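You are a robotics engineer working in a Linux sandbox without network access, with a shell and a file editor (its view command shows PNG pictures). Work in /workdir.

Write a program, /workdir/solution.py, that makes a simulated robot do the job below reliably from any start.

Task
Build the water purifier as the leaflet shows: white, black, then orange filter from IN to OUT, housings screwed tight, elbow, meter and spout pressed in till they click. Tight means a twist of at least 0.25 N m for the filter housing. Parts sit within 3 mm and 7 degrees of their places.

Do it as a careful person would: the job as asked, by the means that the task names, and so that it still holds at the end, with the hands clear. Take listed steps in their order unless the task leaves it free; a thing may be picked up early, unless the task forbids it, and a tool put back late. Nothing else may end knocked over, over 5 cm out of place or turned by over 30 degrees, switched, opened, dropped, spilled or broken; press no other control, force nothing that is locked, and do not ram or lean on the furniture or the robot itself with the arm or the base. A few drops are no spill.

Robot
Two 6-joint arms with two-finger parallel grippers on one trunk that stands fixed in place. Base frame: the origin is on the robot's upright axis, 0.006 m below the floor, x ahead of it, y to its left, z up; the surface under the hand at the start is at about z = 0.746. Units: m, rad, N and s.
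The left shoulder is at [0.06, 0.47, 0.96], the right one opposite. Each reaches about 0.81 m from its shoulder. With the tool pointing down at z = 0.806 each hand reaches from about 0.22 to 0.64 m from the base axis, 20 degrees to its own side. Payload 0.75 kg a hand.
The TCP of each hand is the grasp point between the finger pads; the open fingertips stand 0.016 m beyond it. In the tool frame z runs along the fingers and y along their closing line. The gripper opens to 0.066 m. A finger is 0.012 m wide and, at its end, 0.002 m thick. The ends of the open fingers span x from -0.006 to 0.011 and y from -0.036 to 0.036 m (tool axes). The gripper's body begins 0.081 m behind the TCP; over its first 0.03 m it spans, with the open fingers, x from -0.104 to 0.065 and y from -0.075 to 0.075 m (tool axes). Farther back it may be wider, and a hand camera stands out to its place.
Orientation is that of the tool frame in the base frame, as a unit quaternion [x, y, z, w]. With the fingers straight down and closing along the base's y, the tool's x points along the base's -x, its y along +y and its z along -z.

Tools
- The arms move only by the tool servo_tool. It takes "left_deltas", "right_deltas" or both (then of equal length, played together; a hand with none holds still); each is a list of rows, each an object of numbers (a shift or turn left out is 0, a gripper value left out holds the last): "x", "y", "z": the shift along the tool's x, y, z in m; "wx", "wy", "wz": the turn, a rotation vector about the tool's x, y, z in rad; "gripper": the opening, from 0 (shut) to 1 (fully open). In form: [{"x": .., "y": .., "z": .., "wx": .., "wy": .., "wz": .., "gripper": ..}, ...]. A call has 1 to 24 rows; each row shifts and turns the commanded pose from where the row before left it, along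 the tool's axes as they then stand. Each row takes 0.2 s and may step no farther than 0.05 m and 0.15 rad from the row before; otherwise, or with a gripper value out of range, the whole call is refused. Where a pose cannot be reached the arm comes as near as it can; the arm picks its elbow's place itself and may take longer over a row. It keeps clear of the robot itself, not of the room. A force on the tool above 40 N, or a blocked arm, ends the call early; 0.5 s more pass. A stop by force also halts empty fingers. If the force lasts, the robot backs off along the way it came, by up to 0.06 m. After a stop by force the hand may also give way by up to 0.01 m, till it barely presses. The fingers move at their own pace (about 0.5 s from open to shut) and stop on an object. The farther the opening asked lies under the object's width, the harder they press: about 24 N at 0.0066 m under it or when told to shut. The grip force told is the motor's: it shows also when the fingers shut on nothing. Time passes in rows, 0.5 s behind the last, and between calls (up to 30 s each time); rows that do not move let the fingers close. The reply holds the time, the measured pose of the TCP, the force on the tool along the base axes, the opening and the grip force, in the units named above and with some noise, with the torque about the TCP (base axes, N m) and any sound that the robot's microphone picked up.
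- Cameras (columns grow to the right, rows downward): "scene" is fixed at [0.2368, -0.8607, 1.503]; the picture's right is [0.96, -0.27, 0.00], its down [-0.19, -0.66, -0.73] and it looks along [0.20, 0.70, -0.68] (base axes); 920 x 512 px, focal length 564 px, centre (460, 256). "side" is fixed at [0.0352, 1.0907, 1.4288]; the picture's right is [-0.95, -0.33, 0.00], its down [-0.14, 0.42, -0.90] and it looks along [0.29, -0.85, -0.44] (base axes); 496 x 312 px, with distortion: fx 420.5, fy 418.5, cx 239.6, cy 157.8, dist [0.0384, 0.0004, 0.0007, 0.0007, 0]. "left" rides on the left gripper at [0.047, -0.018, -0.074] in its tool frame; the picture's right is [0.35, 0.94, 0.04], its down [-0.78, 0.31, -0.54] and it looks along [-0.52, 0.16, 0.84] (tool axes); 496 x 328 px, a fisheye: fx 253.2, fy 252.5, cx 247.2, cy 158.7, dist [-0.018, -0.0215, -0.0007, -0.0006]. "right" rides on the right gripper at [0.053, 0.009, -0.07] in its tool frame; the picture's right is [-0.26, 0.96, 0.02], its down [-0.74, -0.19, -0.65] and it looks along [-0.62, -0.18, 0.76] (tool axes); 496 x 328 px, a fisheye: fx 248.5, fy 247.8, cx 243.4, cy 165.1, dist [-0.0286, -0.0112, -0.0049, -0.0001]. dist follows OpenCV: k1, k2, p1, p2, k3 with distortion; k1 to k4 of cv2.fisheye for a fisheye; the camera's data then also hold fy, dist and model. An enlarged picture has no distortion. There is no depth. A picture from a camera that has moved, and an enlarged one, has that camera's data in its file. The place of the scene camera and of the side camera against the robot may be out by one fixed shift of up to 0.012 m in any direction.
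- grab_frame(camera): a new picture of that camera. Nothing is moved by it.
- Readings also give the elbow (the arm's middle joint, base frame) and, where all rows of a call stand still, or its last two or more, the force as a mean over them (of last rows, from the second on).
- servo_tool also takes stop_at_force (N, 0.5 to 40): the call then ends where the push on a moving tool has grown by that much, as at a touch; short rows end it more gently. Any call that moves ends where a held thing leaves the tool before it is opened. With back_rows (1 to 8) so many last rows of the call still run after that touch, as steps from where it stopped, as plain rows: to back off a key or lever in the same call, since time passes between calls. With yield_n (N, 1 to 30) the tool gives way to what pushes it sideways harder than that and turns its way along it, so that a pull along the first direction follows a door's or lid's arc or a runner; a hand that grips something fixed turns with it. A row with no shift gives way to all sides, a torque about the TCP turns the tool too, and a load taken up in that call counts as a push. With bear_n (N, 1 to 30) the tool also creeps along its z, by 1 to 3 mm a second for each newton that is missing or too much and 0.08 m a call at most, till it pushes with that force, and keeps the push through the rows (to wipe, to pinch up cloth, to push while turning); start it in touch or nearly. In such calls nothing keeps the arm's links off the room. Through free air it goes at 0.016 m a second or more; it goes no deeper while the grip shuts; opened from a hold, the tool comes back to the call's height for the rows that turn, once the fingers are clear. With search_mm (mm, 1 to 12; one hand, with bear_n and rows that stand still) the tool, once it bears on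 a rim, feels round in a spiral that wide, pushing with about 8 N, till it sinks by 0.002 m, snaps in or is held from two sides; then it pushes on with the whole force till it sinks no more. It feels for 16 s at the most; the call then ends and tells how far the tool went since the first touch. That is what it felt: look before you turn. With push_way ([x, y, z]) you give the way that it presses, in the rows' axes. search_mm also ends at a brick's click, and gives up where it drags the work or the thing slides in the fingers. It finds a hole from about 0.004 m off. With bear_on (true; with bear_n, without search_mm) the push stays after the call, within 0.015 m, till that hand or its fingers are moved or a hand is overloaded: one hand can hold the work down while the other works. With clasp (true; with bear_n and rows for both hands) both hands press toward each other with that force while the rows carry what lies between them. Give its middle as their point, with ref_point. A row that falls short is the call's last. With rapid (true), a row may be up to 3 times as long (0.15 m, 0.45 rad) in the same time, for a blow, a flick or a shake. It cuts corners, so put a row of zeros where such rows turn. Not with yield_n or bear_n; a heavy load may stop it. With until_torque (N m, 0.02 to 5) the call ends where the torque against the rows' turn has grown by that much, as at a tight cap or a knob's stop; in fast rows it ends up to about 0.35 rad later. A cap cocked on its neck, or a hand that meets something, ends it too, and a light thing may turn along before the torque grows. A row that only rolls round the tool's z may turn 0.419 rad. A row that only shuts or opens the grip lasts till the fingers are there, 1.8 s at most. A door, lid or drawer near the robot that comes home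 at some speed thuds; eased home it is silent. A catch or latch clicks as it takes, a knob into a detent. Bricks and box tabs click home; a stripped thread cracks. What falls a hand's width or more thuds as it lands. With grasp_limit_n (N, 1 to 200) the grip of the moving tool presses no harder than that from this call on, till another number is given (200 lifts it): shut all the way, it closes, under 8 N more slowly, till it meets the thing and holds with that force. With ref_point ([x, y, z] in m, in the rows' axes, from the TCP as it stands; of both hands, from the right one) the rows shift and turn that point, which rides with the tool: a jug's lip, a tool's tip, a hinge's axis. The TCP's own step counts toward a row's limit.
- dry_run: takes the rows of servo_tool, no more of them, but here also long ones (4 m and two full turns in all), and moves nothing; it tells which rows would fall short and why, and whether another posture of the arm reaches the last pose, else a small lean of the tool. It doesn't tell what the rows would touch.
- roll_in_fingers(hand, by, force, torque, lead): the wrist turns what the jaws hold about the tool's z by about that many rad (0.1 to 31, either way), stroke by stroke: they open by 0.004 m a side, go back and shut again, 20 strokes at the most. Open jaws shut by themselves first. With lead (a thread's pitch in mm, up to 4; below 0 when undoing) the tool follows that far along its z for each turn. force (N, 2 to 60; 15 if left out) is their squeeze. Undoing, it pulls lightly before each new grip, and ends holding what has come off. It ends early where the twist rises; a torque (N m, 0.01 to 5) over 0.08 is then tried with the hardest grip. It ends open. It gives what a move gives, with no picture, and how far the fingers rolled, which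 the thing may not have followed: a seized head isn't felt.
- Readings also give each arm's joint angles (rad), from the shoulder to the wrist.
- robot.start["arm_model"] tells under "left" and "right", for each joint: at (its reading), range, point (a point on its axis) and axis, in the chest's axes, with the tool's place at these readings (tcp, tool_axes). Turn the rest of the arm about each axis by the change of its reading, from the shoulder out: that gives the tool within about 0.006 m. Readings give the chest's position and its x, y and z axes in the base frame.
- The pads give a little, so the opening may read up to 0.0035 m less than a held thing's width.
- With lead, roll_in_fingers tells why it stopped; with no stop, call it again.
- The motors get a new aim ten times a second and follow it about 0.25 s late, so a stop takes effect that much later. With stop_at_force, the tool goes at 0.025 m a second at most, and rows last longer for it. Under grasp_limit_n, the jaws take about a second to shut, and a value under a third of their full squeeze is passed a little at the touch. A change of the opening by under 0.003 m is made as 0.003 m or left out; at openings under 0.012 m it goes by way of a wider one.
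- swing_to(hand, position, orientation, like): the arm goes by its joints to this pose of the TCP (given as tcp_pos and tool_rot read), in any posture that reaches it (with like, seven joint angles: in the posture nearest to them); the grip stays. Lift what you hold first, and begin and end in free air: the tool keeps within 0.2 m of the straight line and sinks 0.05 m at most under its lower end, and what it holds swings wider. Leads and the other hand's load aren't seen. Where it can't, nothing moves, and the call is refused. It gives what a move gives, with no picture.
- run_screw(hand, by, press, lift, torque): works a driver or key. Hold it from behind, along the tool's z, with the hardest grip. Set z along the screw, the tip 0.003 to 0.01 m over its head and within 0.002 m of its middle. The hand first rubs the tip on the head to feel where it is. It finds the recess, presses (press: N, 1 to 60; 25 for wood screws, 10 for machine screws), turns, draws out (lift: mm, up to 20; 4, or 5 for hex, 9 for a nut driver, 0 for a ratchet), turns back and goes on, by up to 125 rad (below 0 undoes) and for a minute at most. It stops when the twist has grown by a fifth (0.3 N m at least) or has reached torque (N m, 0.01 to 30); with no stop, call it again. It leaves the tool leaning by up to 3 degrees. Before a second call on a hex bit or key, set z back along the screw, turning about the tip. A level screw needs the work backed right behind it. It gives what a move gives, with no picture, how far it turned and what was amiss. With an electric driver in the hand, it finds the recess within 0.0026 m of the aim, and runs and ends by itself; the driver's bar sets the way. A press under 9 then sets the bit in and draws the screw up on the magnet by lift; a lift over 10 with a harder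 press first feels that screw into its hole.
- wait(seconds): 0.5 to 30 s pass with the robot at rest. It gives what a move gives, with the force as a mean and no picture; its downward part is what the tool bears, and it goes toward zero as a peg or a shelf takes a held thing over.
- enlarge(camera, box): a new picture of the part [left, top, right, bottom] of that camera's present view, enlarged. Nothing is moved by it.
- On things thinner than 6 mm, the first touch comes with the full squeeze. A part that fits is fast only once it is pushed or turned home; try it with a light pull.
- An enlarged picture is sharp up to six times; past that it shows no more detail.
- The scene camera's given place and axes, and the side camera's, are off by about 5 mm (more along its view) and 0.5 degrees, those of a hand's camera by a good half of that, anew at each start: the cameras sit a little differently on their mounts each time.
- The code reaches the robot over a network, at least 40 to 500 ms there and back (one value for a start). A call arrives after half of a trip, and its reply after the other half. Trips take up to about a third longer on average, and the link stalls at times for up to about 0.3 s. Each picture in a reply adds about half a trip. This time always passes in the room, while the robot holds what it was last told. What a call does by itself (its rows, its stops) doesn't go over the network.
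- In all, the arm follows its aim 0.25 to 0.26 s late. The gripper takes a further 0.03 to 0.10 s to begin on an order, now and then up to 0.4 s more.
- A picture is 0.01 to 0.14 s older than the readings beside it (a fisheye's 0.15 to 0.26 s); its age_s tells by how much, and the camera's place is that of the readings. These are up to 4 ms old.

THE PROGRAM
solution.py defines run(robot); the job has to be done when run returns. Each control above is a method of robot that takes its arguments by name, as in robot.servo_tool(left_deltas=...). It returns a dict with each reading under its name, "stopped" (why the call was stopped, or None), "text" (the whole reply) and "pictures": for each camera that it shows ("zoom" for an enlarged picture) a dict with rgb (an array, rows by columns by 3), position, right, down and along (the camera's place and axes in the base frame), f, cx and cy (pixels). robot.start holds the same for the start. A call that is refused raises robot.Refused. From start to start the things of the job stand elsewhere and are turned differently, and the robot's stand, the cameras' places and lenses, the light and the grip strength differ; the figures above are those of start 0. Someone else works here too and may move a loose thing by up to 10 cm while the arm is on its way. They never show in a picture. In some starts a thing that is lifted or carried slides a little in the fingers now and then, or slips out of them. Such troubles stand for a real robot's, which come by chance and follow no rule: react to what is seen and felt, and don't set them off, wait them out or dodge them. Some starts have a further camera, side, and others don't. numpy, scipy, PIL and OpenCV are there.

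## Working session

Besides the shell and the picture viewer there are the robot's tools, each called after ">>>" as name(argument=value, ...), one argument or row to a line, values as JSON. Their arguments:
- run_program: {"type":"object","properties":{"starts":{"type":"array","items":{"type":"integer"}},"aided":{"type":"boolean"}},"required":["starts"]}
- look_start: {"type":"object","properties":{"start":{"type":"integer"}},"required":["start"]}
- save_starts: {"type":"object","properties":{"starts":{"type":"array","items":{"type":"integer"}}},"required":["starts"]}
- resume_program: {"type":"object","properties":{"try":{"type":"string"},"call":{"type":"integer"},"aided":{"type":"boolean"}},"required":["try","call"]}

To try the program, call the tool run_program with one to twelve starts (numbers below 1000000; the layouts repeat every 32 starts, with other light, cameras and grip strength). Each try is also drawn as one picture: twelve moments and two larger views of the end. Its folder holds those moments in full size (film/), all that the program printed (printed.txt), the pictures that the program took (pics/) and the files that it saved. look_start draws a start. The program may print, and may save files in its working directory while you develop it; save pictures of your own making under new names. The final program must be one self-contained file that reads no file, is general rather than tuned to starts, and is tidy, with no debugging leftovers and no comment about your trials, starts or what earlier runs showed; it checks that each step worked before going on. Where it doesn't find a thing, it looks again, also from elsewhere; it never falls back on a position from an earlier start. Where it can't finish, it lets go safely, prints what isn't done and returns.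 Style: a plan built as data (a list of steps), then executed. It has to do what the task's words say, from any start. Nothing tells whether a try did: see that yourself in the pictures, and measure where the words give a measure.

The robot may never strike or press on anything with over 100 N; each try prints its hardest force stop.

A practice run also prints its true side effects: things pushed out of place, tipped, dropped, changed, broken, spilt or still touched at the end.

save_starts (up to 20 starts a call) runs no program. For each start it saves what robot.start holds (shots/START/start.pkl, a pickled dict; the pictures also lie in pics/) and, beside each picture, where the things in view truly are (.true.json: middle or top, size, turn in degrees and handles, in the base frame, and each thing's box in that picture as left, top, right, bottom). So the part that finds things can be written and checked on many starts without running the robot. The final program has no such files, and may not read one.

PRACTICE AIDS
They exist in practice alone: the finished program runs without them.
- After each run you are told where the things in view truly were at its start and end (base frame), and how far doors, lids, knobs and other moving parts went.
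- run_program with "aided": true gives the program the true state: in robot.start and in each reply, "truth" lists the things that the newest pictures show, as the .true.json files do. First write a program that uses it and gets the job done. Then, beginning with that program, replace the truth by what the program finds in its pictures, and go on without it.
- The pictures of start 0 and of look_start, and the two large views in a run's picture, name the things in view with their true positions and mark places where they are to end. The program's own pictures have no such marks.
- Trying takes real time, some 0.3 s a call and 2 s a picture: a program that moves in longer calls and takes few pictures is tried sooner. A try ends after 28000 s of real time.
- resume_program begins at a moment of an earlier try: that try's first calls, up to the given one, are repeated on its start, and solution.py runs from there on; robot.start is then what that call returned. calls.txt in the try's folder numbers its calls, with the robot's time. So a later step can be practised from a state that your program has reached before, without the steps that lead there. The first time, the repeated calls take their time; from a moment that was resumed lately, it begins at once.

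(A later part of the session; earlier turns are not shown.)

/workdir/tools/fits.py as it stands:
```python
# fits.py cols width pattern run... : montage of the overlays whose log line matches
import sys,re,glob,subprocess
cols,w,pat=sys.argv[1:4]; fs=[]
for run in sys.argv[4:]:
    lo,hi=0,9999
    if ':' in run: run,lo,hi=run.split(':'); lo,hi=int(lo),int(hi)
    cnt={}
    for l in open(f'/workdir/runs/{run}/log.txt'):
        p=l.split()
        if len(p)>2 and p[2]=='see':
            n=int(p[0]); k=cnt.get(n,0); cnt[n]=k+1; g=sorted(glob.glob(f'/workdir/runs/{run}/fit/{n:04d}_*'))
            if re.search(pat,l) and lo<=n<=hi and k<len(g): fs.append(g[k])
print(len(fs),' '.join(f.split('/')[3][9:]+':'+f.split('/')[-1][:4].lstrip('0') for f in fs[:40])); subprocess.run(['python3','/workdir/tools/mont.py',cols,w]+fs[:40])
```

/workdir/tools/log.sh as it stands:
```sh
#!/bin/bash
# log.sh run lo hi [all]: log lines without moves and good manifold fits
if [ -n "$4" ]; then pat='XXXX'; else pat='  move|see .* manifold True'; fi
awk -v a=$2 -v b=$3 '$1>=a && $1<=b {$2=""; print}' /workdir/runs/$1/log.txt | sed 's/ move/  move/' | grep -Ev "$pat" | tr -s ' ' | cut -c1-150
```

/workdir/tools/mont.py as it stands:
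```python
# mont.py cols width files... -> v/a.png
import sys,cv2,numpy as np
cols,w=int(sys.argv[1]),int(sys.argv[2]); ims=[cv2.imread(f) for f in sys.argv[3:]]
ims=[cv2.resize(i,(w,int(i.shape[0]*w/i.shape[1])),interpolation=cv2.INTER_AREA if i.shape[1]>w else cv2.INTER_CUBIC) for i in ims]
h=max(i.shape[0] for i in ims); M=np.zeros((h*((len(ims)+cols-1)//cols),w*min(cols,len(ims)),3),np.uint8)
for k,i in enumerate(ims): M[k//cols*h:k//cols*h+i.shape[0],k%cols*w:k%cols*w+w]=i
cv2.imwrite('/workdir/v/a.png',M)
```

View /workdir/v/a.png

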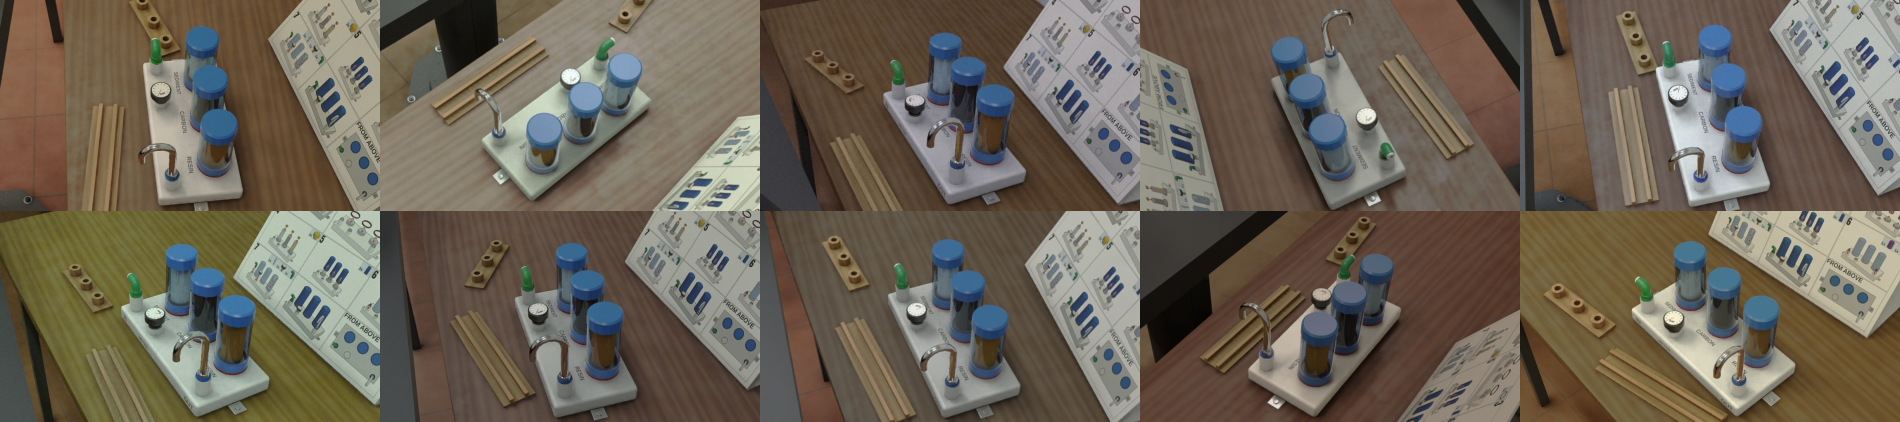

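```bash
cd /workdir && grep "STEP 1[1234]\|SEEN plug\|STEP 23\|SEEN spout\|CLOSED plug\|CLOSED spout" runs/026_start34/log.txt | cut -c1-120; n=$(grep "SEEN plug" runs/026_start34/log.txt | tail -1 | awk '{print $1}'); tools/log.sh 026_start34 $((n-19)) $n all | cut -c1-130 | grep -v "see "; n=$(grep "CLOSED spout" runs/026_start34/log.txt | tail -1 | awk '{print $1}');  tools/log.sh 026_start34 $((n-5)) $((n+32)) all | cut -c1-130 | grep -v "manifold"
```

```text
 337  445.9 STEP 11 push a plug into the white filter
 349  471.2 CLOSED plug op 22.5 of 24.0 [-1.   1.2  1.2 -0.4 -0.2  0.1]
 382  503.7 SEEN plug True [ -0.3  89.1 102.6   0.   -0.1  29.8]
 382  503.7 STEP 12 push a plug into the black filter
 393  523.9 CLOSED plug op 22.6 of 24.0 [ 0.4  0.5 -0.1 -0.1  0.1  0. ]
 421  558.8 SEEN plug True [   0.7   -0.2  103.9    1.2    1.9 -160.3]
 421  558.8 STEP 13 push a plug into the orange filter
 430  572.4 CLOSED plug op 22.4 of 24.0 [-1.1  1.1 -0.5 -0.3 -0.3  0.4]
 459  603.3 SEEN plug True [ -0.2 -90.8 104.1   1.    0.5  80. ]
 459  603.3 STEP 14 set aside the parts that would get out of reach
1058 1616.6 STEP 23 click the spout into OUT
1071 1643.8 CLOSED spout op 10.6 of 11.8 [ 0.1  0.9 -0.8  0.2  0.2  0.1]
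1107 1696.0 SEEN spout True [ -78.5 -125.    22.1   -3.4   -0.2  177.8]
1118 1716.4 CLOSED spout op 10.6 of 11.8 [ 1.1 -0.7  0.   0.   0.   0.2]
1143 1760.9 SEEN spout True [ -77.9 -124.8   21.     0.1   -0.5 -174.7]
440 move right 1 err [-0.1 1.2 0.6 0.2 0.3 -0.1] F [-2.8 -2.7 1.5] T [-0.06, 0.23, 0.06] op 22.4
440 at [ -0.4 -89.2 119.8 -0. -1.1 79.3]
441 move right 1 err [ 1.2 1.2 3.4 0.2 -0.1 -0.2] F [11.5 6.8 -0.7] T [-0.07, 0.19, 0.03] op 22.4
441 at [ 1.1 -89.3 119.6 -0.4 -1.1 79.3]
442 move right 1 err [ 0.4 1. 1.2 0.1 -0.1 0.4] F [-3.5 -0.9 2.5] T [-0.06, -0.12, -0.02] op 22.4
442 at [ 0.2 -89.5 114.4 -0.4 -1. 79.8]
443 move right 1 err [-0.2 0.3 -0.4 0.2 0.1 0.1] F [1.9 0.8 4.1] T [-0.05, 0.19, 0.07] op 22.4 push 0
443 at [ -0.4 -90.1 110. -0.2 -1. 79.5]
444 move right 1 err [ 0.1 0.9 2.2 0.2 -0.1 -0. ] F [0. 0.3 7.4] T [-0.2, 0.21, 0.06] op 22.4 push 0
444 at [ -0. -89.5 108.2 -0.4 -1. 79.4]
445 move right 1 err [-0. 0.7 3.1 0.4 -0.2 0.2] F [3.3 2.1 8. ] T [-0.15, 0.21, 0.06] op 22.4 push 0
445 at [ -0.1 -89.6 107.3 -0.5 -1.3 79.6]
446 move right 1 err [ 0.3 0.7 0.6 0.5 -0.2 -0. ] F [0. 0.5 9.3] T [0.11, -0.06, -0.05] op 22.4 push 6
446 at [ 0.2 -89.6 105.9 -0.6 -1.3 79.4]
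447 move right 1 err [ 0.1 0.8 2. 0.4 -0.3 -0.2] F [-8.3 -4.6 7.8] T [0.03, -0.25, -0.02] op 22.4 push 6
447 at [ 0. -89.6 105.9 -0.6 -1.2 79.2]
448 move right 1 err [ 0. 0.8 0.6 0.2 -0.1 -0. ] F [ 3.6 1.7 14.6] T [-0.03, 0.06, 0.01] op 22.4 push 12
448 at [ -0.1 -89.7 104.5 -0.4 -1.1 79.4]
449 move right 1 err [ 0. 0.8 1.6 0.2 -0.1 -0. ] F [ 5.1 2.4 16.3] T [-0.19, 0.2, 0.08] op 22.4 push 12
449 at [ -0.1 -89.7 104.1 -0.4 -1.1 79.4]
450 move right 1 err [-0.1 0.8 1.9 0.3 -0.2 0. ] F [-5.1 -3. 18.9] T [0.06, -0.24, -0.06] op 22.4 push 18
450 at [ -0.2 -89.6 104. -0.5 -1.2 79.5]
451 move right 1 err [ 0. 0.8 1.8 0.1 -0. 0.2] F [-7.9 -2.6 22.6] T [0.08, -0.3, -0.08] op 22.4 push 24
451 at [ -0.2 -89.7 103.9 -0.3 -1. 79.7]
452 move right 1 err [-0.6 -0.4 0.5 0. -0.3 0.2] F [ 5.2 3.4 -3.6] T [0.18, -0.32, -0.06] op 22.4 push 0
452 at [ -0.7 -90.8 104.3 -0.6 -0.9 79.6]
454 move right 1 err [-0.2 -0.2 -2.2 -0.2 0.2 -0.2] F [ 3.4 2.2 -5.5] T [0.08, -0.03, -0.04] op 37.4 push 0
455 move right 1 err [-1.4 -0.8 -2.2 -0.1 0.1 0. ] F [ 3.2 2. -4.9] T [0.17, -0.15, -0.08] op 37.4 push 0
456 move right 3 err [-1.3 -1.7 -2.8 -0.1 0. -0.1] F [ 3.3 2.8 -5.1] T [0.21, -0.14, -0.05] op 37.4 push 0
459 SEEN plug True [ -0.2 -90.8 104.1 1. 0.5 80. ]
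459 STEP 14 set aside the parts that would get out of reach
459 LEG housing 5.2 0.7s left tilt 20>90 w59 from [537.9 182.2 760.4] to [321.2 111.2 0. ] yaw -100 False
459 LEG strainer 2.7 0.2s right tilt 40>40 w12 from [ 452.9 -257.4 740. ] to [-78. 125. 31.] yaw -60 True
459 LEG restrictor 2.4 0.8s right tilt 0>0 w12 from [ 517.7 -245.9 740. ] to [ -78. -125. 31.] yaw -70 True
459 LEG elbow 4.6 0.2s left tilt 24>70 w33 from [527.2 274.1 740.9] to [-78. 125. 24.] yaw 150 False
459 LEG meter 2.1 0.1s left tilt 20>20 w38 from [303.2 190.8 751.8] to [-78. 45. 3.] yaw 150 True
459 LEG spout 4.1 0.4s right tilt 51>50 w12 from [370.7 114.3 791.1] to [ -78. -125. 21.] yaw 180 True
459 STEP 15 screw a housing tight over the black filter
459 LEG housing 2.7 0.1s left tilt 36>60 w59 from [352.5 442.4 760.4] to [ 0. 0. 11.] yaw -0 True
1113 move right 6 err [ 0.8 0.8 -0.5 0.1 0.1 0.2] F [0.3 0.6 3.8] T [-0.09, 0.23, -0.07] op 25.6
1114 see right spout True e0.79 c0.70 s0.94 [ 0.3 -1. -0.7 0.8 0.3 0.1]
1115 move right 2 err [-0.2 -0.3 -1.5 -0.1 0.1 -0.2] F [-3.1 -2.8 1.1] T [0.2, -0.11, -0.02] op 25.6
1116 move right 1 err [ 0.5 0.6 -0.4 0. 0.1 -0.2] F [ 0.3 -1.2 4.7] T [-0.1, 0.19, -0.05] op 25.6
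1117 move right 1 err [ 1.1 0.7 0. 0. -0. -0.2] F [0.5 0.9 3.7] T [-0.1, 0.2, -0.03] op 25.6
1118 CLOSED spout op 10.6 of 11.8 [ 1.1 -0.7 0. 0. 0. 0.2]
1118 LEG spout 2.0 0.0s right held tilt 3>0 w12 from [ 429.9 -189.1 836.3] to [ -78. -125. 21.] yaw 180 True
1119 move right 2 err [-0.4 -0.7 0. -0. 0.2 0.1] F [-10.9 -9.1 2.8] T [0.01, -0.11, 0.04] op 10.6 push 0
1120 move right 1 err [ 0.9 -0.6 4. -0.1 -0.2 0.1] F [-5.7 -5.2 9.8] T [-0.06, 0.04, -0.02] op 10.6 push 0
1120 at [ -76.9 -125.9 22.2 -0.2 0.2 -179.9]
1121 move right 1 err [ 1.3 -1.1 1.7 -0.1 -0.1 0.1] F [-3. -2.5 12.6] T [-0.23, 0.0, 0.04] op 10.6 push 6
1121 at [ -77. -126.1 21.9 -0.1 0.1 -179.9]
1122 move right 1 err [ 2.1 -1.3 0.8 0.1 -0.3 0. ] F [ 4.4 1.9 18.6] T [-0.33, 0.14, 0.03] op 10.6 push 12
1122 at [ -76.3 -125.7 20.7 -0.3 -0.1 -180. ]
1123 move right 1 err [ 3. -1.6 1.9 0.1 -0.4 0. ] F [ 4.2 1.5 19.3] T [-0.35, 0.13, 0.05] op 10.6 push 12
1123 at [ -76.1 -125.8 20.6 -0.4 -0.1 -180. ]
1124 SOUND snap
1124 move right 1 err [ 1.6 -2.6 -0.3 -0. -0.1 -0.1] F [ 1.5 -1.4 22.5] T [-0.14, 0.05, 0.07] op 10.6 push 18
1124 at [ -78.8 -126.4 18.3 -0.1 0. 179.9]
1125 move right 1 err [-0.7 -1.3 0. -0.4 0.4 -0.1] F [-5.4 -5.4 8.4] T [-0.21, 0.28, -0.08] op 10.6 push 0
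1125 at [ -79.2 -126.6 18.3 0.4 0.4 179.9]
1127 move right 2 err [ 1.5 0.5 0.4 0.2 -0.2 0.2] F [ 5.8 3.2 -4.5] T [0.12, -0.08, 0.04] op 25.6 push 0
1128 move right 1 err [ 0.1 -0.2 -0.9 0.1 -0. 0.2] F [ 1.8 0.7 -6. ] T [0.14, -0.17, 0.01] op 25.6 push 0
1129 move right 6 err [-0.3 -0.2 1.5 0.2 -0.2 -0. ] F [ 2.6 2.3 -4.6] T [0.18, -0.13, -0.02] op 25.6 push 0
1131 move right 35 err [ 1.6 0.5 1.1 -0. -0.1 0.5] F [ 4. -6. 2.7] T [-0.19, -0.13, 0.04] op 25.6
1132 see scene spout True e0.86 c0.70 s0.83 [ 0.1 -0.2 1.1 0.5 -2.4 -3.5]
1133 see side spout True e0.89 c0.70 s0.79 [ 0.3 -0.1 0.7 0.2 -6.9 -2.1]
1136 move right 32 err [ 1.7 0.1 -1. 0.1 -0.1 -0.5] F [-13. -2.8 -5.9] T [-0.04, -0.14, -0.08] op 65.6
1137 see right spout True e0.76 c0.70 s0.82 [-0.4 -0.1 0.7 -2.1 2.3 -2.9]
1139 move right 18 err [-0.5 -1.4 -0.6 0. -0.3 0.2] F [5.5 3.1 2.8] T [-0.05, 0.17, 0.02] op 65.6
1140 see right spout True e0.83 c0.70 s0.78 [ 0.6 -1. 3.1 0.5 4.7 -3.1]
1142 move right 22 err [-1.5 -0.2 0.4 -0.1 0.1 -0. ] F [-12. -12. -5.1] T [0.07, -0.18, 0.02] op 65.6
1143 see right spout True e0.76 c0.70 s0.82 [ 0. -2. 3. 1.7 3.2 -3.9]
1143 SEEN spout True [ -77.9 -124.8 21. 0.1 -0.5 -174.7]
1143 STEP 24 take the hands away
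1144 move right 21 err [ 1.1 0. 0.3 -0. -0.2 -0.2] F [ 4.2 -5.7 3.3] T [-0.14, 0.0, -0.03] op 65.6
1144 DONE
1146 calls 1146 pics 275 sim 1766s cpu 73s mem 280MB
```

```bash
cd /workdir && for d in runs/02[0-6]_start*; do awk -v d=${d#runs/} '/LEG plug/{t=$0; sub(/.*tilt /,"",t); sub(/ .*/,"",t); a=$7} /push [0-9]+$/{if($NF>p)p=$NF} /CLOSED plug/{p=0} /SEEN plug True/{gsub(/[][]/," "); if($8>103.3) print d,a,t,"push",p,$8,$9,$10}' $d/log.txt; done; cat runs/02[0-6]_start*/log.txt | grep -c "SEEN plug True"; grep -n '"plug"' src/c_models.py; grep -n -A8 "^def plug_shape" src/c_models.py;  for d in runs/02[0-6]_start*; do awk  '/push [0-9]+$/{if($NF>p)p=$NF} /CLOSED plug/{p=0} /SEEN plug True/{gsub(/[][]/," "); if($8>100) printf "%s ", $8}' $d/log.txt | sed "s/^/${d#runs/} /"; echo; done | grep "start2 \|start34"
```

```text
020_start1 right 50>51 push 24 104.3 -2.1 -0.8
021_start0 right 20>20 push 24 103.6 -0. -3.1
021_start5 right 10>10 push 24 103.9 0.9 -0.9
021_start5 right 40>36 push 24 104. 1.6 -1.6
022_start0 right 30>30 push 24 103.5 1.2 -1.7
022_start0 right 20>21 push 24 104.1 2.6 -1.6
022_start8 right 30>30 push 24 106.2 1.9 1.1
022_start8 right 40>40 push 24 104.2 1.3 -1.9
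023_start14 right 50>50 push 24 104.1 1.8 -0.3
026_start34 right 40>40 push 24 103.9 1.2 1.9
026_start34 right 20>21 push 24 104.1 1. 0.5
122
206:    "plug": Kind(plug_shape(), (-Z, Z, X - 0.55 * Z, X), (-Z,), (Grip((0, 0, 13), 24, 3, floor=9.5),), True),
56:def plug_shape():
57-    shape = Shape(2.0)
58-    shape.colour = "yellow"
59-    shape.drum(7.1, 0, 8.5, rims=(True, False), painted=False)
60-    shape.drum(12, 8.5, 16)
61-    shape.rod((0, 0, 16), (0, 0, 17), 11)
62-    shape.paint(np.vstack([ring_of((0, 0, 17), 7, Z, 6), ring_of((0, 0, 0), 4, Z, 3)]))
63-    return shape
64-
023_start2 102.9 102.7 103.1 
026_start34 102.6 103.9 104.1 
```

```bash
cd /workdir && grep -h "SEEN plug\|SEEN .* filter" runs/026_start1/log.txt; cat runs/02[136]_start*/log.txt | awk '/SEEN plug True/{gsub(/[][]/," "); if($8>100){y=$7; y=y>45?y-90:(y<-45?y+90:y); r=sqrt($6*$6+y*y+($8-102.5)^2); h[int(r*2)/2]++}} END{for(k in h) print k,h[k]}' | sort -n | tr '\n' ';'; n=$(grep "SEEN plug" runs/026_start1/log.txt | tail -1 | awk '{print $1}'); echo; tools/log.sh 026_start1 $((n-26)) $n all | cut -c1-130 | grep -v "manifold"
```

```text
 273  380.5 SEEN white filter True [ -0.1  90.8  16.2  -0.4  -0.8 -29.9]
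 310  422.7 SEEN black filter True [ 0.4  0.4 16.4 -0.1  0.1 -0.1]
 346  467.6 SEEN orange filter True [ -0.  -89.8  16.2  -0.1  -0.3 169.9]
 384  514.0 SEEN plug True [ -0.5  90.1 102.9  -0.8  -0.3 -40.6]
 425  560.1 SEEN plug True [  0.3   1.  102.7   0.1   0.3  60. ]
 457  607.6 SEEN plug True [-63.5 -19.5  -0.   -0.   -0.   25.2]
 498  658.3 SEEN plug True [ -0.4 -89.8 102.6   0.2  -0.   69.9]
0 17;0.5 32;1 18;1.5 9;2 2;
472 move right 1 err [-0.3 0.6 -2. -0. 0.2 0.2] F [ 1.4 0.6 -5.8] T [0.18, -0.21, 0.17] op 22.4 push 0
472 at [-64.5 -18.7 19.9 0.2 0. 25.5]
473 move right 1 err [ 0. 1.5 -0.8 -0. 0.1 0.3] F [ 4.4 5.2 -6.5] T [0.13, -0.17, 0.11] op 22.4
473 at [-64. -17.8 33. 0.1 -0. 25.5]
474 see right plug True e0.77 c0.44 s0.70 [ 0.1 -0.7 0.2 -0.4 0. -0.1]
474 INHAND plug [ 0.2 -0.2 0.7 0.1 0.2 -0. ]
474 LEG plug 2.1 0.0s right held tilt 30>30 w23 from [496.6 -38.6 819.8] to [ 0. 0. 86.5] yaw -100 True
475 move right 16 err [ 0.4 0.9 0.3 -0.3 0.1 0. ] F [-9.6 -6.5 -0.5] T [-0.22, 0.19, 0.1] op 22.4
476 move right 1 err [ 0.8 0.5 0.9 -0. -0.2 0.1] F [14.9 9.1 -0.8] T [-0.14, 0.17, 0.11] op 22.4
476 at [ 0.7 -90. 124.2 -0.3 -0.3 70. ]
478 see side orange filter True e0.87 c0.75 s0.56 [-0.1 0.1 -0.1 -0.1 -0. 0. ]
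478 see side plug True e0.86 c0.54 s0.69 [ 0. -0.5 1.2 3.6 0.3 -0.9]
479 see right orange filter True e0.79 c0.95 s0.78 [ 0.2 0.3 0.6 -0.1 0.1 -0.1]
479 see right plug True e0.73 c0.47 s0.70 [-0.2 -0.2 0. 1.2 -0.3 -0.4]
479 INHAND plug [ 0.2 -0.1 0.1 0.2 1. 0. ]
480 move right 1 err [-1.1 -0.1 -0.5 0.3 -0.1 -0.3] F [-12.8 -8.6 -1.4] T [0.22, -0.2, -0.07] op 22.4
480 at [ -1.1 -89.8 118.7 -0.2 -0.5 69.8]
481 move right 1 err [-1.3 -0.4 0.2 0.1 0.1 -0. ] F [-10.4 -5.6 0.9] T [-0.11, 0.03, 0.02] op 22.4
481 at [ -1.4 -90.2 116.4 0. -0.4 70. ]
482 move right 1 err [ 1.7 -0. 1.4 0.2 -0.5 0.2] F [ 0.1 -0.5 3.3] T [-0.22, 0.2, 0.09] op 22.4
482 at [ 1.9 -90. 114.6 -0.6 -0.5 70.2]
483 move right 1 err [ 0.4 -1. -2.4 -0.2 0.1 0. ] F [-4.4 -2.9 0.9] T [0.14, -0.14, -0.07] op 22.4 push 0
483 at [ 0.3 -91.1 108.2 0. -0.1 70.1]
484 move right 1 err [ 1.4 -0.4 3.7 0.1 -0.2 -0. ] F [0.4 0. 7.5] T [-0.25, 0.28, 0.1] op 22.4 push 0
484 at [ 1.4 -90.2 107.8 -0.3 -0.4 70. ]
485 move right 1 err [-0.2 -1.5 2.3 0.1 -0.1 -0. ] F [13.9 8.4 4.8] T [-0.12, 0.04, 0.04] op 22.4 push 6
485 at [ -0.8 -91.2 108.2 -0.2 -0.4 70. ]
486 move right 1 err [-1. -1.2 -2.6 -0.4 0.6 0.3] F [-3.8 -1.8 11.6] T [0.0, -0.08, 0.03] op 22.4 push 12
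486 at [ -1.7 -90.7 103.5 0.6 0. 70.4]
487 move right 1 err [-0.8 -1.1 1.5 -0.2 0.4 0.1] F [-0.5 -1.3 16.5] T [-0.13, 0.18, 0.12] op 22.4 push 12
487 at [ -0.7 -90.2 103. 0.4 -0.1 70.1]
488 move right 1 err [-1. -1.5 -0.7 -0.2 0.6 0.3] F [-5.5 -3.2 19. ] T [0.11, -0.32, -0.02] op 22.4 push 18
488 at [ -1. -90.5 100.3 0.5 -0.1 70.4]
489 move right 1 err [-1.2 -1.5 1.5 -0.2 0.5 0.5] F [ 1.7 0.8 22.6] T [-0.2, 0.12, 0.08] op 22.4 push 18
489 at [ -1.1 -90.5 99.8 0.5 -0.1 70.5]
490 move right 1 err [-1.2 -1.8 1. -0.2 0.5 0.5] F [ 8.3 3. 30.8] T [-0.09, 0.37, 0.21] op 22.4 push 24
490 at [ -0.9 -90.7 98.8 0.5 -0.1 70.5]
491 move right 1 err [-0.5 -0.1 1.2 0. 0.3 0. ] F [11.8 7.3 1. ] T [-0.1, 0.36, 0.05] op 22.4 push 0
491 at [ -0.7 -90. 100. 0.2 -0.3 70. ]
493 move right 1 err [ 0.3 0.3 -0.5 -0.3 0.4 0.1] F [ 1.9 1.4 -7. ] T [0.21, -0.21, -0.07] op 37.4 push 0
494 move right 1 err [ 0.1 0.3 -1.2 -0.4 0.5 0.2] F [ 2.2 1.9 -5.6] T [0.23, -0.16, -0.09] op 37.4 push 0
495 move right 3 err [-0.5 -0. -3.2 -0.2 0.5 0.1] F [ 2.4 2.6 -6.2] T [0.17, -0.25, -0.08] op 37.4 push 0
496 see right orange filter True e0.95 c0.91 s0.58 [-0.4 0.1 0. 0.3 -0.1 -0.2]
496 see right plug True e0.98 c0.93 s0.62 [ 0.2 -0.6 -0.1 0.5 0. 0.2]
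497 see scene orange filter True e0.96 c0.79 s0.42 [ 0.1 -0.1 0.2 -0.2 -0. 0. ]
497 see scene plug True e0.95 c0.99 s0.26 [-0.4 -0.3 -0.4 0.1 -0.2 0.1]
498 see side orange filter True e0.96 c0.80 s0.46 [ 0. 0.1 -0.2 -0.1 -0. 0.1]
498 see side plug True e0.93 c0.94 s0.44 [ 0.1 -0.2 0.2 0.5 0. -0.1]
498 SEEN plug True [ -0.4 -89.8 102.6 0.2 -0. 69.9]
498 STEP 14 set aside the parts that would get out of reach
498 LEG housing 2.2 0.0s right tilt 40>50 w59 from [360.4 131.1 777.7] to [ 0. -90. 11.] yaw 30 True
498 LEG restrictor 2.1 0.4s right tilt 0>0 w12 from [ 493.8 -335.1 757.4] to [ -78. -125. 31.] yaw 170 True
498 LEG elbow 4.3 0.3s left tilt 34>60 w33 from [338.7 301.3 758.2] to [-78. 125. 24.] yaw 180 False
498 LEG spout 5.4 4.3s left tilt 28>30 w12 from [467.6 179.8 808.6] to [-78. 45. 6.] yaw -120 False
498 STEP 15 screw a housing tight over the black filter
498 LEG housing 2.2 0.1s right tilt 40>50 w59 from [360.4 131.1 777.7] to [ 0. 0. 11.] yaw 30 True
```

```bash
cd /workdir && n=$(grep "STEP 17" runs/026_start1/log.txt | awk '{print $1}'); tools/log.sh 026_start1 $((n+8)) $((n+75)) all | cut -c1-130 | grep -v "manifold" | head -90
```

```text
786 move left 1 err [ 1.1 -0.1 -0.2 -0.1 0.1 0.1] F [ 0.8 -0.2 3.4] T [0.0, 0.33, 0.05] op 66.1
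787 CLOSED housing op 58.1 of 58.6 [-1.1 -0.2 0.2 0.1 0.1 -0.1]
788 move left 1 err [ 0.2 -0. 1.2 0.1 0. -0. ] F [ 2.8 0. -7.4] T [-0.04, 0.01, -0.01] op 58.1 push 0
789 move left 1 err [ 0.5 0.3 1.7 -0. -0.2 -0.1] F [ 1.1 -0.7 -7.9] T [0.01, -0.28, -0.09] op 58.1 push 0
790 move left 1 err [-1.2 0.8 0.9 -0. -0.3 -0. ] F [ 1.1 -0.1 -8.5] T [0.01, -0.28, -0.04] op 58.1
791 see left housing True e0.94 c0.76 s1.00 [ 0.5 -0.1 0.5 0.1 0.1 -0.1]
791 INHAND housing [-0.3 0.1 0. 0.2 0.1 0. ]
791 LEG housing 4.2 0.4s left held tilt 0>0 w59 from [515.4 386.8 812. ] to [359.1 193.5 29.4] yaw -90 False
793 move left 26 err [-1.9 -1.9 -0.1 -0. 0.1 0.2] F [ 0.3 -1. 3.2] T [0.25, 0.14, -0.03] op 58.1
794 move left 1 err [ 1. 0.5 0. -0.1 0.1 -0.3] F [ 1.1 -1.5 4. ] T [0.14, 0.19, 0.03] op 58.1
795 see left housing True e0.95 c0.83 s1.00 [-0.2 -0.1 0.3 0.1 -0.1 0.1]
795 INHAND housing [-0.1 -0. 0.1 -0.1 0.1 -0. ]
796 move left 1 err [-0.5 0.4 -2.1 0.2 -0.1 0.1] F [-2.5 2.6 1.9] T [-0.18, -0.05, 0.02] op 58.1
797 move left 1 err [ 0.6 0.1 0.4 0.2 -0.1 -0.1] F [-7.2 8.8 2.7] T [0.06, 0.17, 0.03] op 58.1
798 move left 1 err [ 0.7 0.7 0. -0.3 -0.2 -0.1] F [ 1.4 -1.2 3.1] T [0.23, 0.14, -0.08] op 58.1
799 move left 1 err [ 1.5 -0.4 2.4 -0.2 -0.2 -0.1] F [-6.4 9.6 4.9] T [0.02, -0.04, -0.03] op 58.1 push 0
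800 move left 1 err [ 2.6 -0.8 2.4 -0.4 -0.3 0.1] F [-1.4 1.8 8.9] T [-0.21, -0.12, -0.01] op 57.7 push 0
802 move left 1 err [ 0.4 0.1 2.7 -0. -0.2 -0. ] F [ 0. -0.1 -7.2] T [-0.19, -0.23, -0.06] op 66.1 push 0
803 move left 1 err [-0.1 0. 2.9 0.1 -0.1 -0. ] F [ 1.6 -0.1 -7.2] T [-0.2, -0.21, -0.06] op 66.1 push 0
804 move left 2 err [ 0.9 -0.9 2.3 0.1 -0.1 0. ] F [ 0.7 -0.9 -6.9] T [-0.18, -0.23, -0.05] op 66.1 push 0
805 see left housing True e0.94 c0.84 s1.00 [-7.2 -1.6 -0.7 -0.1 -0.4 0.4]
805 SEEN housing True [-174.5 224.3 -0.6 -5.2 -84.7 65.6]
805 LEG housing 2.2 0.0s right tilt 40>50 w59 from [365.4 132. 777.6] to [ 0. -90. 11.] yaw 0 True
807 move left 22 err [-1.1 -1.1 3.2 -0. -0.1 0.1] F [4.6 7.1 4.3] T [0.18, 0.04, 0.06] op 66.1
809 move right 28 err [-0.2 1.8 -4.9 -0.3 0.1 0.3] F [ -6.6 -10.8 2.4] T [-0.16, 0.11, 0.15] op 66.1
810 see right housing True e0.89 c0.86 s1.00 [ 0. -0.2 1. -0.3 0.2 0. ]
811 move right 2 err [ 0.2 0.5 0.6 0.1 -0. 0.6] F [1.1 0.1 3.3] T [-0.18, 0.13, 0.23] op 66.1
812 see right housing True e0.93 c0.62 s1.00 [ 0.5 -0.4 0. -0. 0.1 -0. ]
813 move right 2 err [-1.2 -0.9 -0.7 0.2 0.1 0.2] F [1.4 1.3 4.6] T [-0.14, 0.13, 0.26] op 66.1
814 move right 1 err [ 0. 0.7 0.7 0.3 -0. -0.1] F [-4.4 -6.3 4.3] T [-0.16, 0.13, 0.22] op 66.1
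815 move right 1 err [ 0. 1.1 1.6 0.4 -0.1 -0.1] F [-3.7 -4.6 4.2] T [-0.12, 0.16, 0.23] op 66.1
816 CLOSED housing op 57.4 of 58.6 [-1.8 0. -0.5 0.1 -0.4 0. ]
817 move right 1 err [-1.5 -2.4 -5.9 -0.7 0.3 -0.1] F [ 8.3 11.2 -9.4] T [0.09, -0.12, -0.21] op 57.4 push 0
818 move right 1 err [-1.8 -1.8 -4.7 -0.3 0.4 0.2] F [ 0.6 0.8 -7.5] T [0.12, -0.17, -0.25] op 57.4 push 0
819 move right 1 err [-0.8 -1.1 -6.7 -0.6 0.5 -0.2] F [ 2. 1.4 -8.8] T [0.1, -0.16, -0.22] op 57.4 push 0
820 move right 1 err [-1.2 -0.8 -6.1 -0.4 0.3 0.3] F [ 8.3 13.6 -8.3] T [0.0, -0.31, -0.07] op 57.4 push 0
821 move right 1 err [-2.2 -1. -8.2 -0.4 0.4 0.3] F [ 5.7 8.6 -8.3] T [0.1, -0.13, -0.23] op 57.4 push 0
822 move right 1 err [ 0.8 -1. -2.9 -0.2 0.2 0.2] F [-6.3 -8.2 3.3] T [-0.2, 0.08, 0.22] op 57.4 push 0
823 move right 1 err [ 0.4 3.7 5.2 0.8 -0.4 -0.3] F [10.3 12. -8.1] T [-0.17, 0.18, 0.15] op 57.4 push -6
824 move right 1 err [-1.7 0.5 -7.4 -0.5 0.4 -0.2] F [ 9.2 12.6 -8.2] T [0.11, -0.13, -0.21] op 57.4
825 see right housing True e0.89 c0.45 s0.99 [-0.7 -1.5 0.7 0.6 -0.3 -0.1]
825 INHAND housing [-0.3 -0.1 0.2 -0.1 0.5 -0. ]
825 LEG housing 2.0 0.0s right held tilt 40>49 w58 from [364.3 133.1 803.4] to [ 0. -90. 11.] yaw -10 True
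827 move right 28 err [ 0.5 -1.3 -1.7 0.1 -0.2 0.1] F [0.2 1.6 3.6] T [-0.07, 0.26, -0.21] op 57.4
828 move right 1 err [ 0.5 -0.4 -0.9 0.1 -0.1 -0.3] F [1.1 0.8 2.4] T [-0.1, 0.23, -0.17] op 57.4
828 at [ 0.6 -90.3 131.1 -0.1 -0.1 -10.3]
830 see scene housing True e0.90 c0.87 s0.73 [-0.1 -0.2 0.2 -0.1 -0. -0. ]
831 see side housing True e0.92 c0.80 s0.81 [-0.2 -0.1 -0.9 -0.1 -0. 0.1]
832 see right housing True e0.86 c0.94 s0.99 [ 0.1 0.3 0.5 -0.1 0. 0. ]
832 INHAND housing [ 0.1 0. -0.3 0.1 -0. 0. ]
833 move right 1 err [-0.1 0.3 0.7 0.2 -0.1 -0.2] F [1.1 1. 2.4] T [-0.17, 0.05, -0.22] op 57.4
833 at [ 0.1 -89.4 128.7 -0.1 -0.2 -10.2]
834 move right 1 err [-0.1 0.3 -0.9 0.1 0.1 0.2] F [0.6 1.6 3.4] T [-0.16, 0.16, -0.17] op 57.4
834 at [ -0.4 -89.5 124.1 0.1 -0.1 -9.8]
835 move right 1 err [-0.3 0.1 -1. 0.1 0.4 -0. ] F [-1.6 -2.7 2. ] T [-0.03, 0.13, -0.13] op 57.4
835 at [ -1.1 -89.7 120.9 0.4 -0.1 -10. ]
836 move right 7 err [ 0.1 0.9 1.8 -0.2 -0.2 0.2] F [0.7 1.7 2.9] T [-0.09, 0.16, -0.27] op 57.4
836 at [ 0.4 -89.5 29.7 -0.1 0.2 -9.8]
838 see scene housing True e0.89 c0.88 s0.72 [ 0.2 -0. 1.1 -0. 0. -0.1]
839 see side housing True e0.88 c0.91 s0.79 [-0.4 -0.3 -0.8 0.1 -0. 0.1]
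840 see right housing True e0.82 c0.94 s1.00 [-0.2 -0. 0.7 -0. -0.1 0. ]
840 INHAND housing [-0. -0. -0.2 -0. 0. -0. ]
841 move right 1 err [-0.9 0.4 0.1 -0.3 0.2 0.2] F [-2.1 -0.2 3.6] T [-0.16, 0.02, -0.15] op 57.4
841 at [ -1.2 -90. 24.1 0.2 0.2 -9.8]
842 move right 1 err [-1. 0.1 -2.2 -0.3 0.4 0. ] F [-3.9 -3.3 2.4] T [-0.11, 0.14, -0.24] op 57.4
842 at [ -1.8 -90.3 18.7 0.5 0.3 -10. ]
843 move right 1 err [ 1.3 0.8 1.5 0.2 -0.4 -0.1] F [0.7 0.8 3.1] T [-0.06, 0.09, -0.26] op 57.4
843 at [ 2. -89. 19.6 -0.4 -0.2 -10.1]
844 move right 1 err [ 0.6 0.1 0.5 0.2 -0.4 -0.1] F [0.8 0.7 3.6] T [-0.13, 0.15, -0.25] op 57.4 push 0
844 at [ 1.4 -89.6 16.2 -0.4 -0.2 -10.1]
845 move right 1 err [ 0.7 0.2 -1.2 -0.2 -0. 0.5] F [0.3 2.9 2.4] T [-0.27, 0.02, -0.22] op 57.4 push 0
845 at [ 0.3 -90.2 10.9 -0. 0.2 -9.5]
846 move right 1 err [ 0.7 0.2 3.9 -0.2 -0. 0.3] F [-3.5 -3.2 5.5] T [-0.18, 0.29, -0.18] op 57.4 push 0
846 at [ 0.2 -90.3 10.8 0. 0.2 -9.7]
847 move right 1 err [ 0.8 0.3 1.8 -0.2 -0.3 0.5] F [-3.3 -4.6 8.1] T [0.14, -0.01, 0.09] op 57.4 push 4
847 at [ 0.9 -90.2 10.7 -0.3 0.2 -9.5]
848 move right 1 err [ 0.4 0.2 0.2 -0.1 0.2 -0.1] F [-6.4 -6.3 0.6] T [-0.03, -0.04, 0.02] op 57.4 push 0
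848 at [ 0.1 -90.1 10.9 0.2 0.1 -10.1]
850 move right 1 err [ 0.4 -0.5 1.3 -0.1 -0.2 -0.2] F [ 1.9 1.2 -6.4] T [0.13, -0.12, 0.26] op 66.1 push 0
851 move right 1 err [ 0.6 0.5 1.4 -0.1 -0.1 -0.1] F [ 2.1 0.9 -6.1] T [0.14, -0.12, 0.25] op 66.1 push 0
852 move right 3 err [ 0.7 0.8 0.8 -0.2 0.1 -0.1] F [ 2.4 1.1 -5.6] T [0.13, -0.17, 0.19] op 66.1 push 0
853 see right housing True e0.80 c0.86 s1.00 [-0.3 -0.3 1.6 0.1 -0. -0. ]
```

```bash
cd /workdir && n=$(grep "STOPPED.*force\|STOPPED.*N" runs/026_start4/log.txt | grep -v torque | head -1 | awk '{print $1}'); tools/log.sh 026_start4 $((n-5)) $((n+2)) all | cut -c1-150 | grep -v "manifold"; echo; tools/log.sh 026_start10 928 1004 all | cut -c1-140 | grep -v "manifold\| move " | head -70
```

```text
514 CLOSED housing op 58.0 of 58.6 [-0.6 -0.8 0.1 -0. -0.1 -0. ]
515 move right 19 err [ 1.8 -1. -0.5 -0.6 0. 1.3] F [-5.4 -8.8 2.4] T [0.52, -0.15, 0.45] op 57.6 push 4
515 TURN 0>135 got 133.7 right tilt 30 T [0.52, -0.15, 0.45]
517 move right 18 err [-0.8 0.5 0.1 -0.1 0.2 0.1] F [-12.7 -5.1 0.3] T [0.14, -0.18, -0.2] op 66.0
518 CLOSED housing op 57.2 of 58.6 [-0.8 0.5 0.4 -0.3 -0. -0. ]
519 STOPPED stopped in row 6 (right hand): the force on the tool passed its limit at 40 N (the readings are from after the stop); the commanded pose i
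519 move right 19 err [ 2.3 12.8 -0.4 -1.8 -2.3 103.3] F [-5.2 0.9 -5.1] T [0.0, -0.65, -0.64] op 54.4 push 4
519 TURN 0>135 got 31.7 right tilt 31 T [0.0, -0.65, -0.64]
521 move right 5 err [ 0.1 -1.2 -4.1 -0.5 0. 1.7] F [-12.3 -6.2 0.6] T [0.15, -0.13, -0.19] op 66.0

930 see left elbow True e0.92 c0.97 s1.00 [ 0.7 -2.2 1.6 -1.7 -0.7 1.5]
932 see left elbow True e0.95 c0.77 s1.00 [-0.2 -0.7 1. 0.1 -0.1 -0.2]
936 CLOSED elbow op 30.2 of 33.0 [-0.5 0.7 -0.3 0.1 0. 0.1]
940 see left elbow True e0.95 c0.65 s0.77 [ 0.1 1.1 1.3 -1.1 1.6 -0. ]
940 INHAND elbow [0.7 0.2 0.9 0.9 0.9 0.1]
940 LEG elbow 4.1 0.2s left held tilt 44>51 w31 from [617.3 373.5 783.5] to [-78. 125. 24.] yaw 180 False
943 at [-80.1 126.9 49.5 0. -0.1 179.9]
945 see scene elbow False e0.42 c0.80 s0.89 [-2.9 0.4 -1.6 -1.5 -2.3 2.1]
946 see side elbow False e0.84 c0.83 s0.89 [-4.2 0.9 2.4 1.8 -1.3 7.3]
947 see left elbow True e0.79 c0.86 s0.77 [ 0.3 -2.4 2.4 3.8 2.9 0.2]
947 INHAND elbow [ 1. 0.1 1.6 -2.3 0.8 0.3]
948 at [ -79.1 126.7 43.4 0.2 0. -179.7]
949 at [ -79.5 126.2 43.4 0.1 0. -179.9]
950 at [ -78.7 125.2 41.3 0.1 0. -179.9]
951 at [-78.8 124.9 39.6 0.1 0.1 180. ]
952 at [-78.5 124.6 39.6 0. 0.2 179.9]
953 at [-77.8 124.1 39.4 -0.2 0.3 179.9]
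954 at [ -76.9 124.1 43.8 -0.4 0.4 -180. ]
954 TROUBLE the elbow did not go down into its place
954 LEG elbow 4.2 0.2s left held tilt 49>49 w30 from [464.6 18.3 841.1] to [-78. 125. 24.] yaw 150 False
955 at [ -76.5 122.8 55.9 -0.4 1. -179.7]
956 at [-78.1 123.9 66.2 -0.3 0.8 180. ]
957 at [ -77.6 123.2 79.5 -0.4 0.9 -179.9]
958 see left elbow True e0.70 c0.85 s0.77 [ 1.2 -2. 0.8 3.1 2.7 -0.2]
958 INHAND elbow [ 0.4 0.2 0.6 -2.4 0.6 -0.1]
960 at [-77.2 125.1 50.3 -0.3 0.3 150.1]
962 see scene elbow True e0.59 c0.82 s0.90 [ 0.6 -1.5 0.7 1.8 1.1 0.9]
963 see side elbow False e0.91 c0.71 s0.93 [-3.1 0.3 1.9 2.9 -0.5 4.3]
964 see left elbow True e0.87 c0.78 s0.77 [ 0.5 0.3 0.8 -0.3 1.2 -0.7]
964 INHAND elbow [ 0.3 0.2 -1. 0.4 1.1 0.4]
965 at [-78.6 125.8 44.8 0.1 -0. 149.8]
966 at [-78.9 125.6 42. 0.2 0. 149.8]
967 at [-78.5 125.5 41. 0.1 -0. 149.8]
968 at [-76.8 123.8 39.5 -0.2 0.2 150.2]
969 at [-76.7 123.7 39.4 -0.2 0.2 150.2]
970 at [-77.1 124.6 39.5 -0.6 0.3 150.1]
971 at [-76.7 124.5 40.7 -0.2 -0.1 150.3]
971 TROUBLE the elbow did not go down into its place
971 LEG elbow 4.8 0.2s left held tilt 47>47 w30 from [465.6 22.4 838. ] to [-78. 125. 24.] yaw 180 False
972 at [-75.2 123.6 52.7 -0.7 0.3 150.5]
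973 at [-76.8 124.3 60.6 -0.1 0.1 150.4]
974 at [-76.9 124. 74. -0.1 0.3 150.2]
975 see left elbow True e0.77 c0.78 s0.78 [ 0.8 -0.4 1. 0.7 1.3 -0.4]
975 INHAND elbow [ 0.1 -0.1 0.4 -0.4 0.3 -0.1]
977 at [-77.9 125.5 51.2 -0.3 0.3 179.9]
979 see scene elbow True e0.64 c0.82 s0.93 [-1.9 -1.1 1.1 1.8 -1.9 2. ]
980 see side elbow False e0.86 c0.80 s0.89 [-3.2 0.6 2.5 3. -1.4 4. ]
981 see left elbow True e0.86 c0.86 s0.79 [ 0.2 1.1 1. -0.9 0.6 -0.8]
981 INHAND elbow [ 0.1 0.3 -0.2 -1.6 1.8 0.3]
982 at [ -78. 124.5 46.2 -0. 0.4 -180. ]
983 at [-78.6 125.4 42.4 0.2 -0. 179.9]
984 at [ -77.6 125.6 39.6 -0.2 0.1 -179.8]
985 at [ -77.2 123.7 39.2 -0.2 0.3 -179.8]
986 at [-77. 123.5 39.2 -0.5 0.2 179.8]
987 at [ -78. 124.8 39.6 -0. 0.3 -179.9]
987 TROUBLE the elbow did not go down into its place
988 at [ -79.2 125.1 47.4 0.1 0.3 -179.9]
989 at [ -78.7 124.2 54.8 -0. 0.6 -180. ]
990 at [ -78.6 125.2 72.4 0. 0.3 -179.8]
991 see left elbow True e0.86 c0.89 s0.80 [ 0.2 2. 0.5 -2.7 0.3 -0.9]
991 INHAND elbow [ 0. -0.4 0. 2.4 0.3 -0.4]
994 see left elbow True e0.88 c0.48 s0.82 [ 1.1 1. 1.2 -1.7 1.2 -0.3]
994 INHAND elbow [-0.2 -0.4 0.3 1.4 0.6 -0.1]
1003 see left elbow True e0.95 c0.94 s1.00 [ 2.6 1. -0.1 -7.1 2.7 -1. ]
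1003 SEEN elbow True [ -65.8 390.8 -21.2 3.7 -84.9 -176.3]
1003 TROUBLE the elbow needs another hold
1003 LEG elbow 5.6 0.2s left tilt 24>70 w33 from [468.7 260.2 750.1] to [-78. 125. 24.] yaw 150 False
```

```bash
cd /workdir && python3 tools/fits.py 6 300 'see .* elbow' 026_start10:925:1000
```

```text
16 10:930 10:932 10:940 10:945 10:946 10:947 10:958 10:962 10:963 10:964 10:975 10:979 10:980 10:981 10:991 10:994
```

View /workdir/v/a.png

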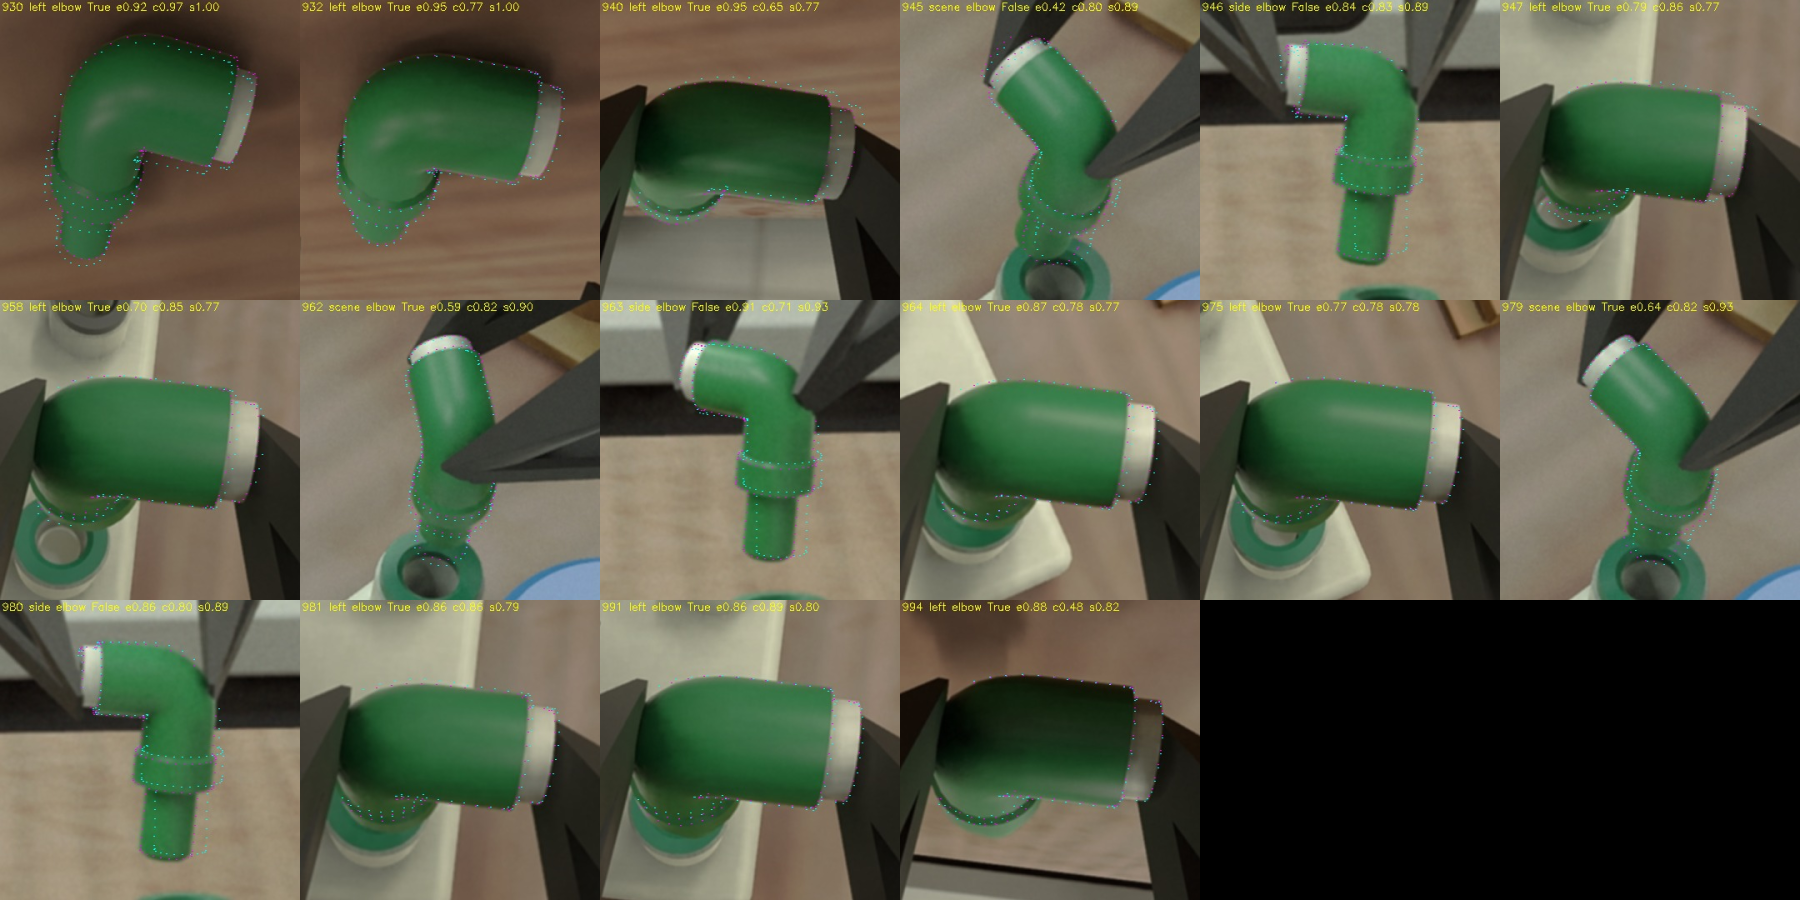

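```bash
cd /workdir && grep -n -A8 "^def convincing" src/*.py | cut -c1-160; grep -n -A22 "def take_fit" src/e_world.py; for d in runs/02[1236]_start*; do awk -v d=${d#runs/} '/ move /{n=0} / see .* False e0.[789]/{b[n++]=$0} /INHAND/{for(i=0;i<n;i++) if(index(b[i],$4)) print d,b[i]; n=0}' $d/log.txt; done | sed 's/  */ /g' | cut -c1-120
```

```text
src/g_cell.py:356:def convincing(fit):
src/g_cell.py-357-    return fit is not None and fit.edge_share > 0.5 and quality(fit) > 0.42
117:    def take_fit(self, frame, camera, fit, gate):
118-        """Takes in what a fit tells of the frame's pose in the camera."""
119-        strengths, ways = np.linalg.eigh(fit.information)
120-        known = strengths > 1
121-        rows = (ways[:, known] * np.sqrt(strengths[known])).T
122-        pull = ways[:, known].T @ fit.pull / np.sqrt(strengths[known])
123-        depth = np.r_[fit.pose[:3, 3] * (0.002 + 0.2 * MM / fit.extent), np.zeros(3)]
124-        floor = spreads(0.12, 0.12) + np.outer(depth, depth)
125-
126-        def measure():
127-            place, rates = self.relation(frame, camera)
128-            return rows @ twist_between(place, fit.pose) + pull, rows @ rates
129-
130-        return self.update(measure, 9 * np.eye(len(rows)) + rows @ floor @ rows.T, gate)
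131-
132-
133-class Frame:
134-    """A frame that rides on its parent, or stands in the base frame."""
135-
136-    def __init__(self, estimate, parent, local, doubt):
137-        self.estimate, self.parent, self.local = estimate, parent, local
138-        self.index = estimate.add(self, doubt)
139-
021_start0 364 481.8 see left plug False e0.75 c0.10 s0.77 [-0. 0.4 -1.1 -0.5 -0.1 0.7]
021_start1 309 420.4 see right plug False e0.72 c0.10 s0.80 [ 0.4 1.1 -0.6 -6.2 0.8 1.1]
021_start1 310 420.4 see right plug False e0.76 c0.10 s0.78 [ 0.3 0.8 -0. -5.7 0.8 1. ]
021_start4 196 256.6 see scene white filter False e0.86 c0.99 s0.56 [-5.4 0.4 3.3 1.6 -2.8 1.6]
021_start4 197 256.6 see side white filter False e0.91 c0.96 s0.70 [-4.8 1.2 -0.4 0. -1. 2.7]
022_start11 176 239.8 see scene white filter False e0.78 c0.84 s0.60 [-3.3 -1.2 -1.1 0. -1.3 1.6]
023_start12 801 1366.4 see right strainer False e0.78 c0.00 s0.56 [ 0.3 -0.4 0.5 0.9 0.2 -0. ]
023_start14 373 422.8 see side plug False e0.72 c0.12 s0.59 [-0.4 0.3 0.6 1.3 -0.5 1.4]
026_start10 946 1319.6 see side elbow False e0.84 c0.83 s0.89 [-4.2 0.9 2.4 1.8 -1.3 7.3]
026_start10 963 1334.9 see side elbow False e0.91 c0.71 s0.93 [-3.1 0.3 1.9 2.9 -0.5 4.3]
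026_start10 980 1350.1 see side elbow False e0.86 c0.80 s0.89 [-3.2 0.6 2.5 3. -1.4 4. ]
```

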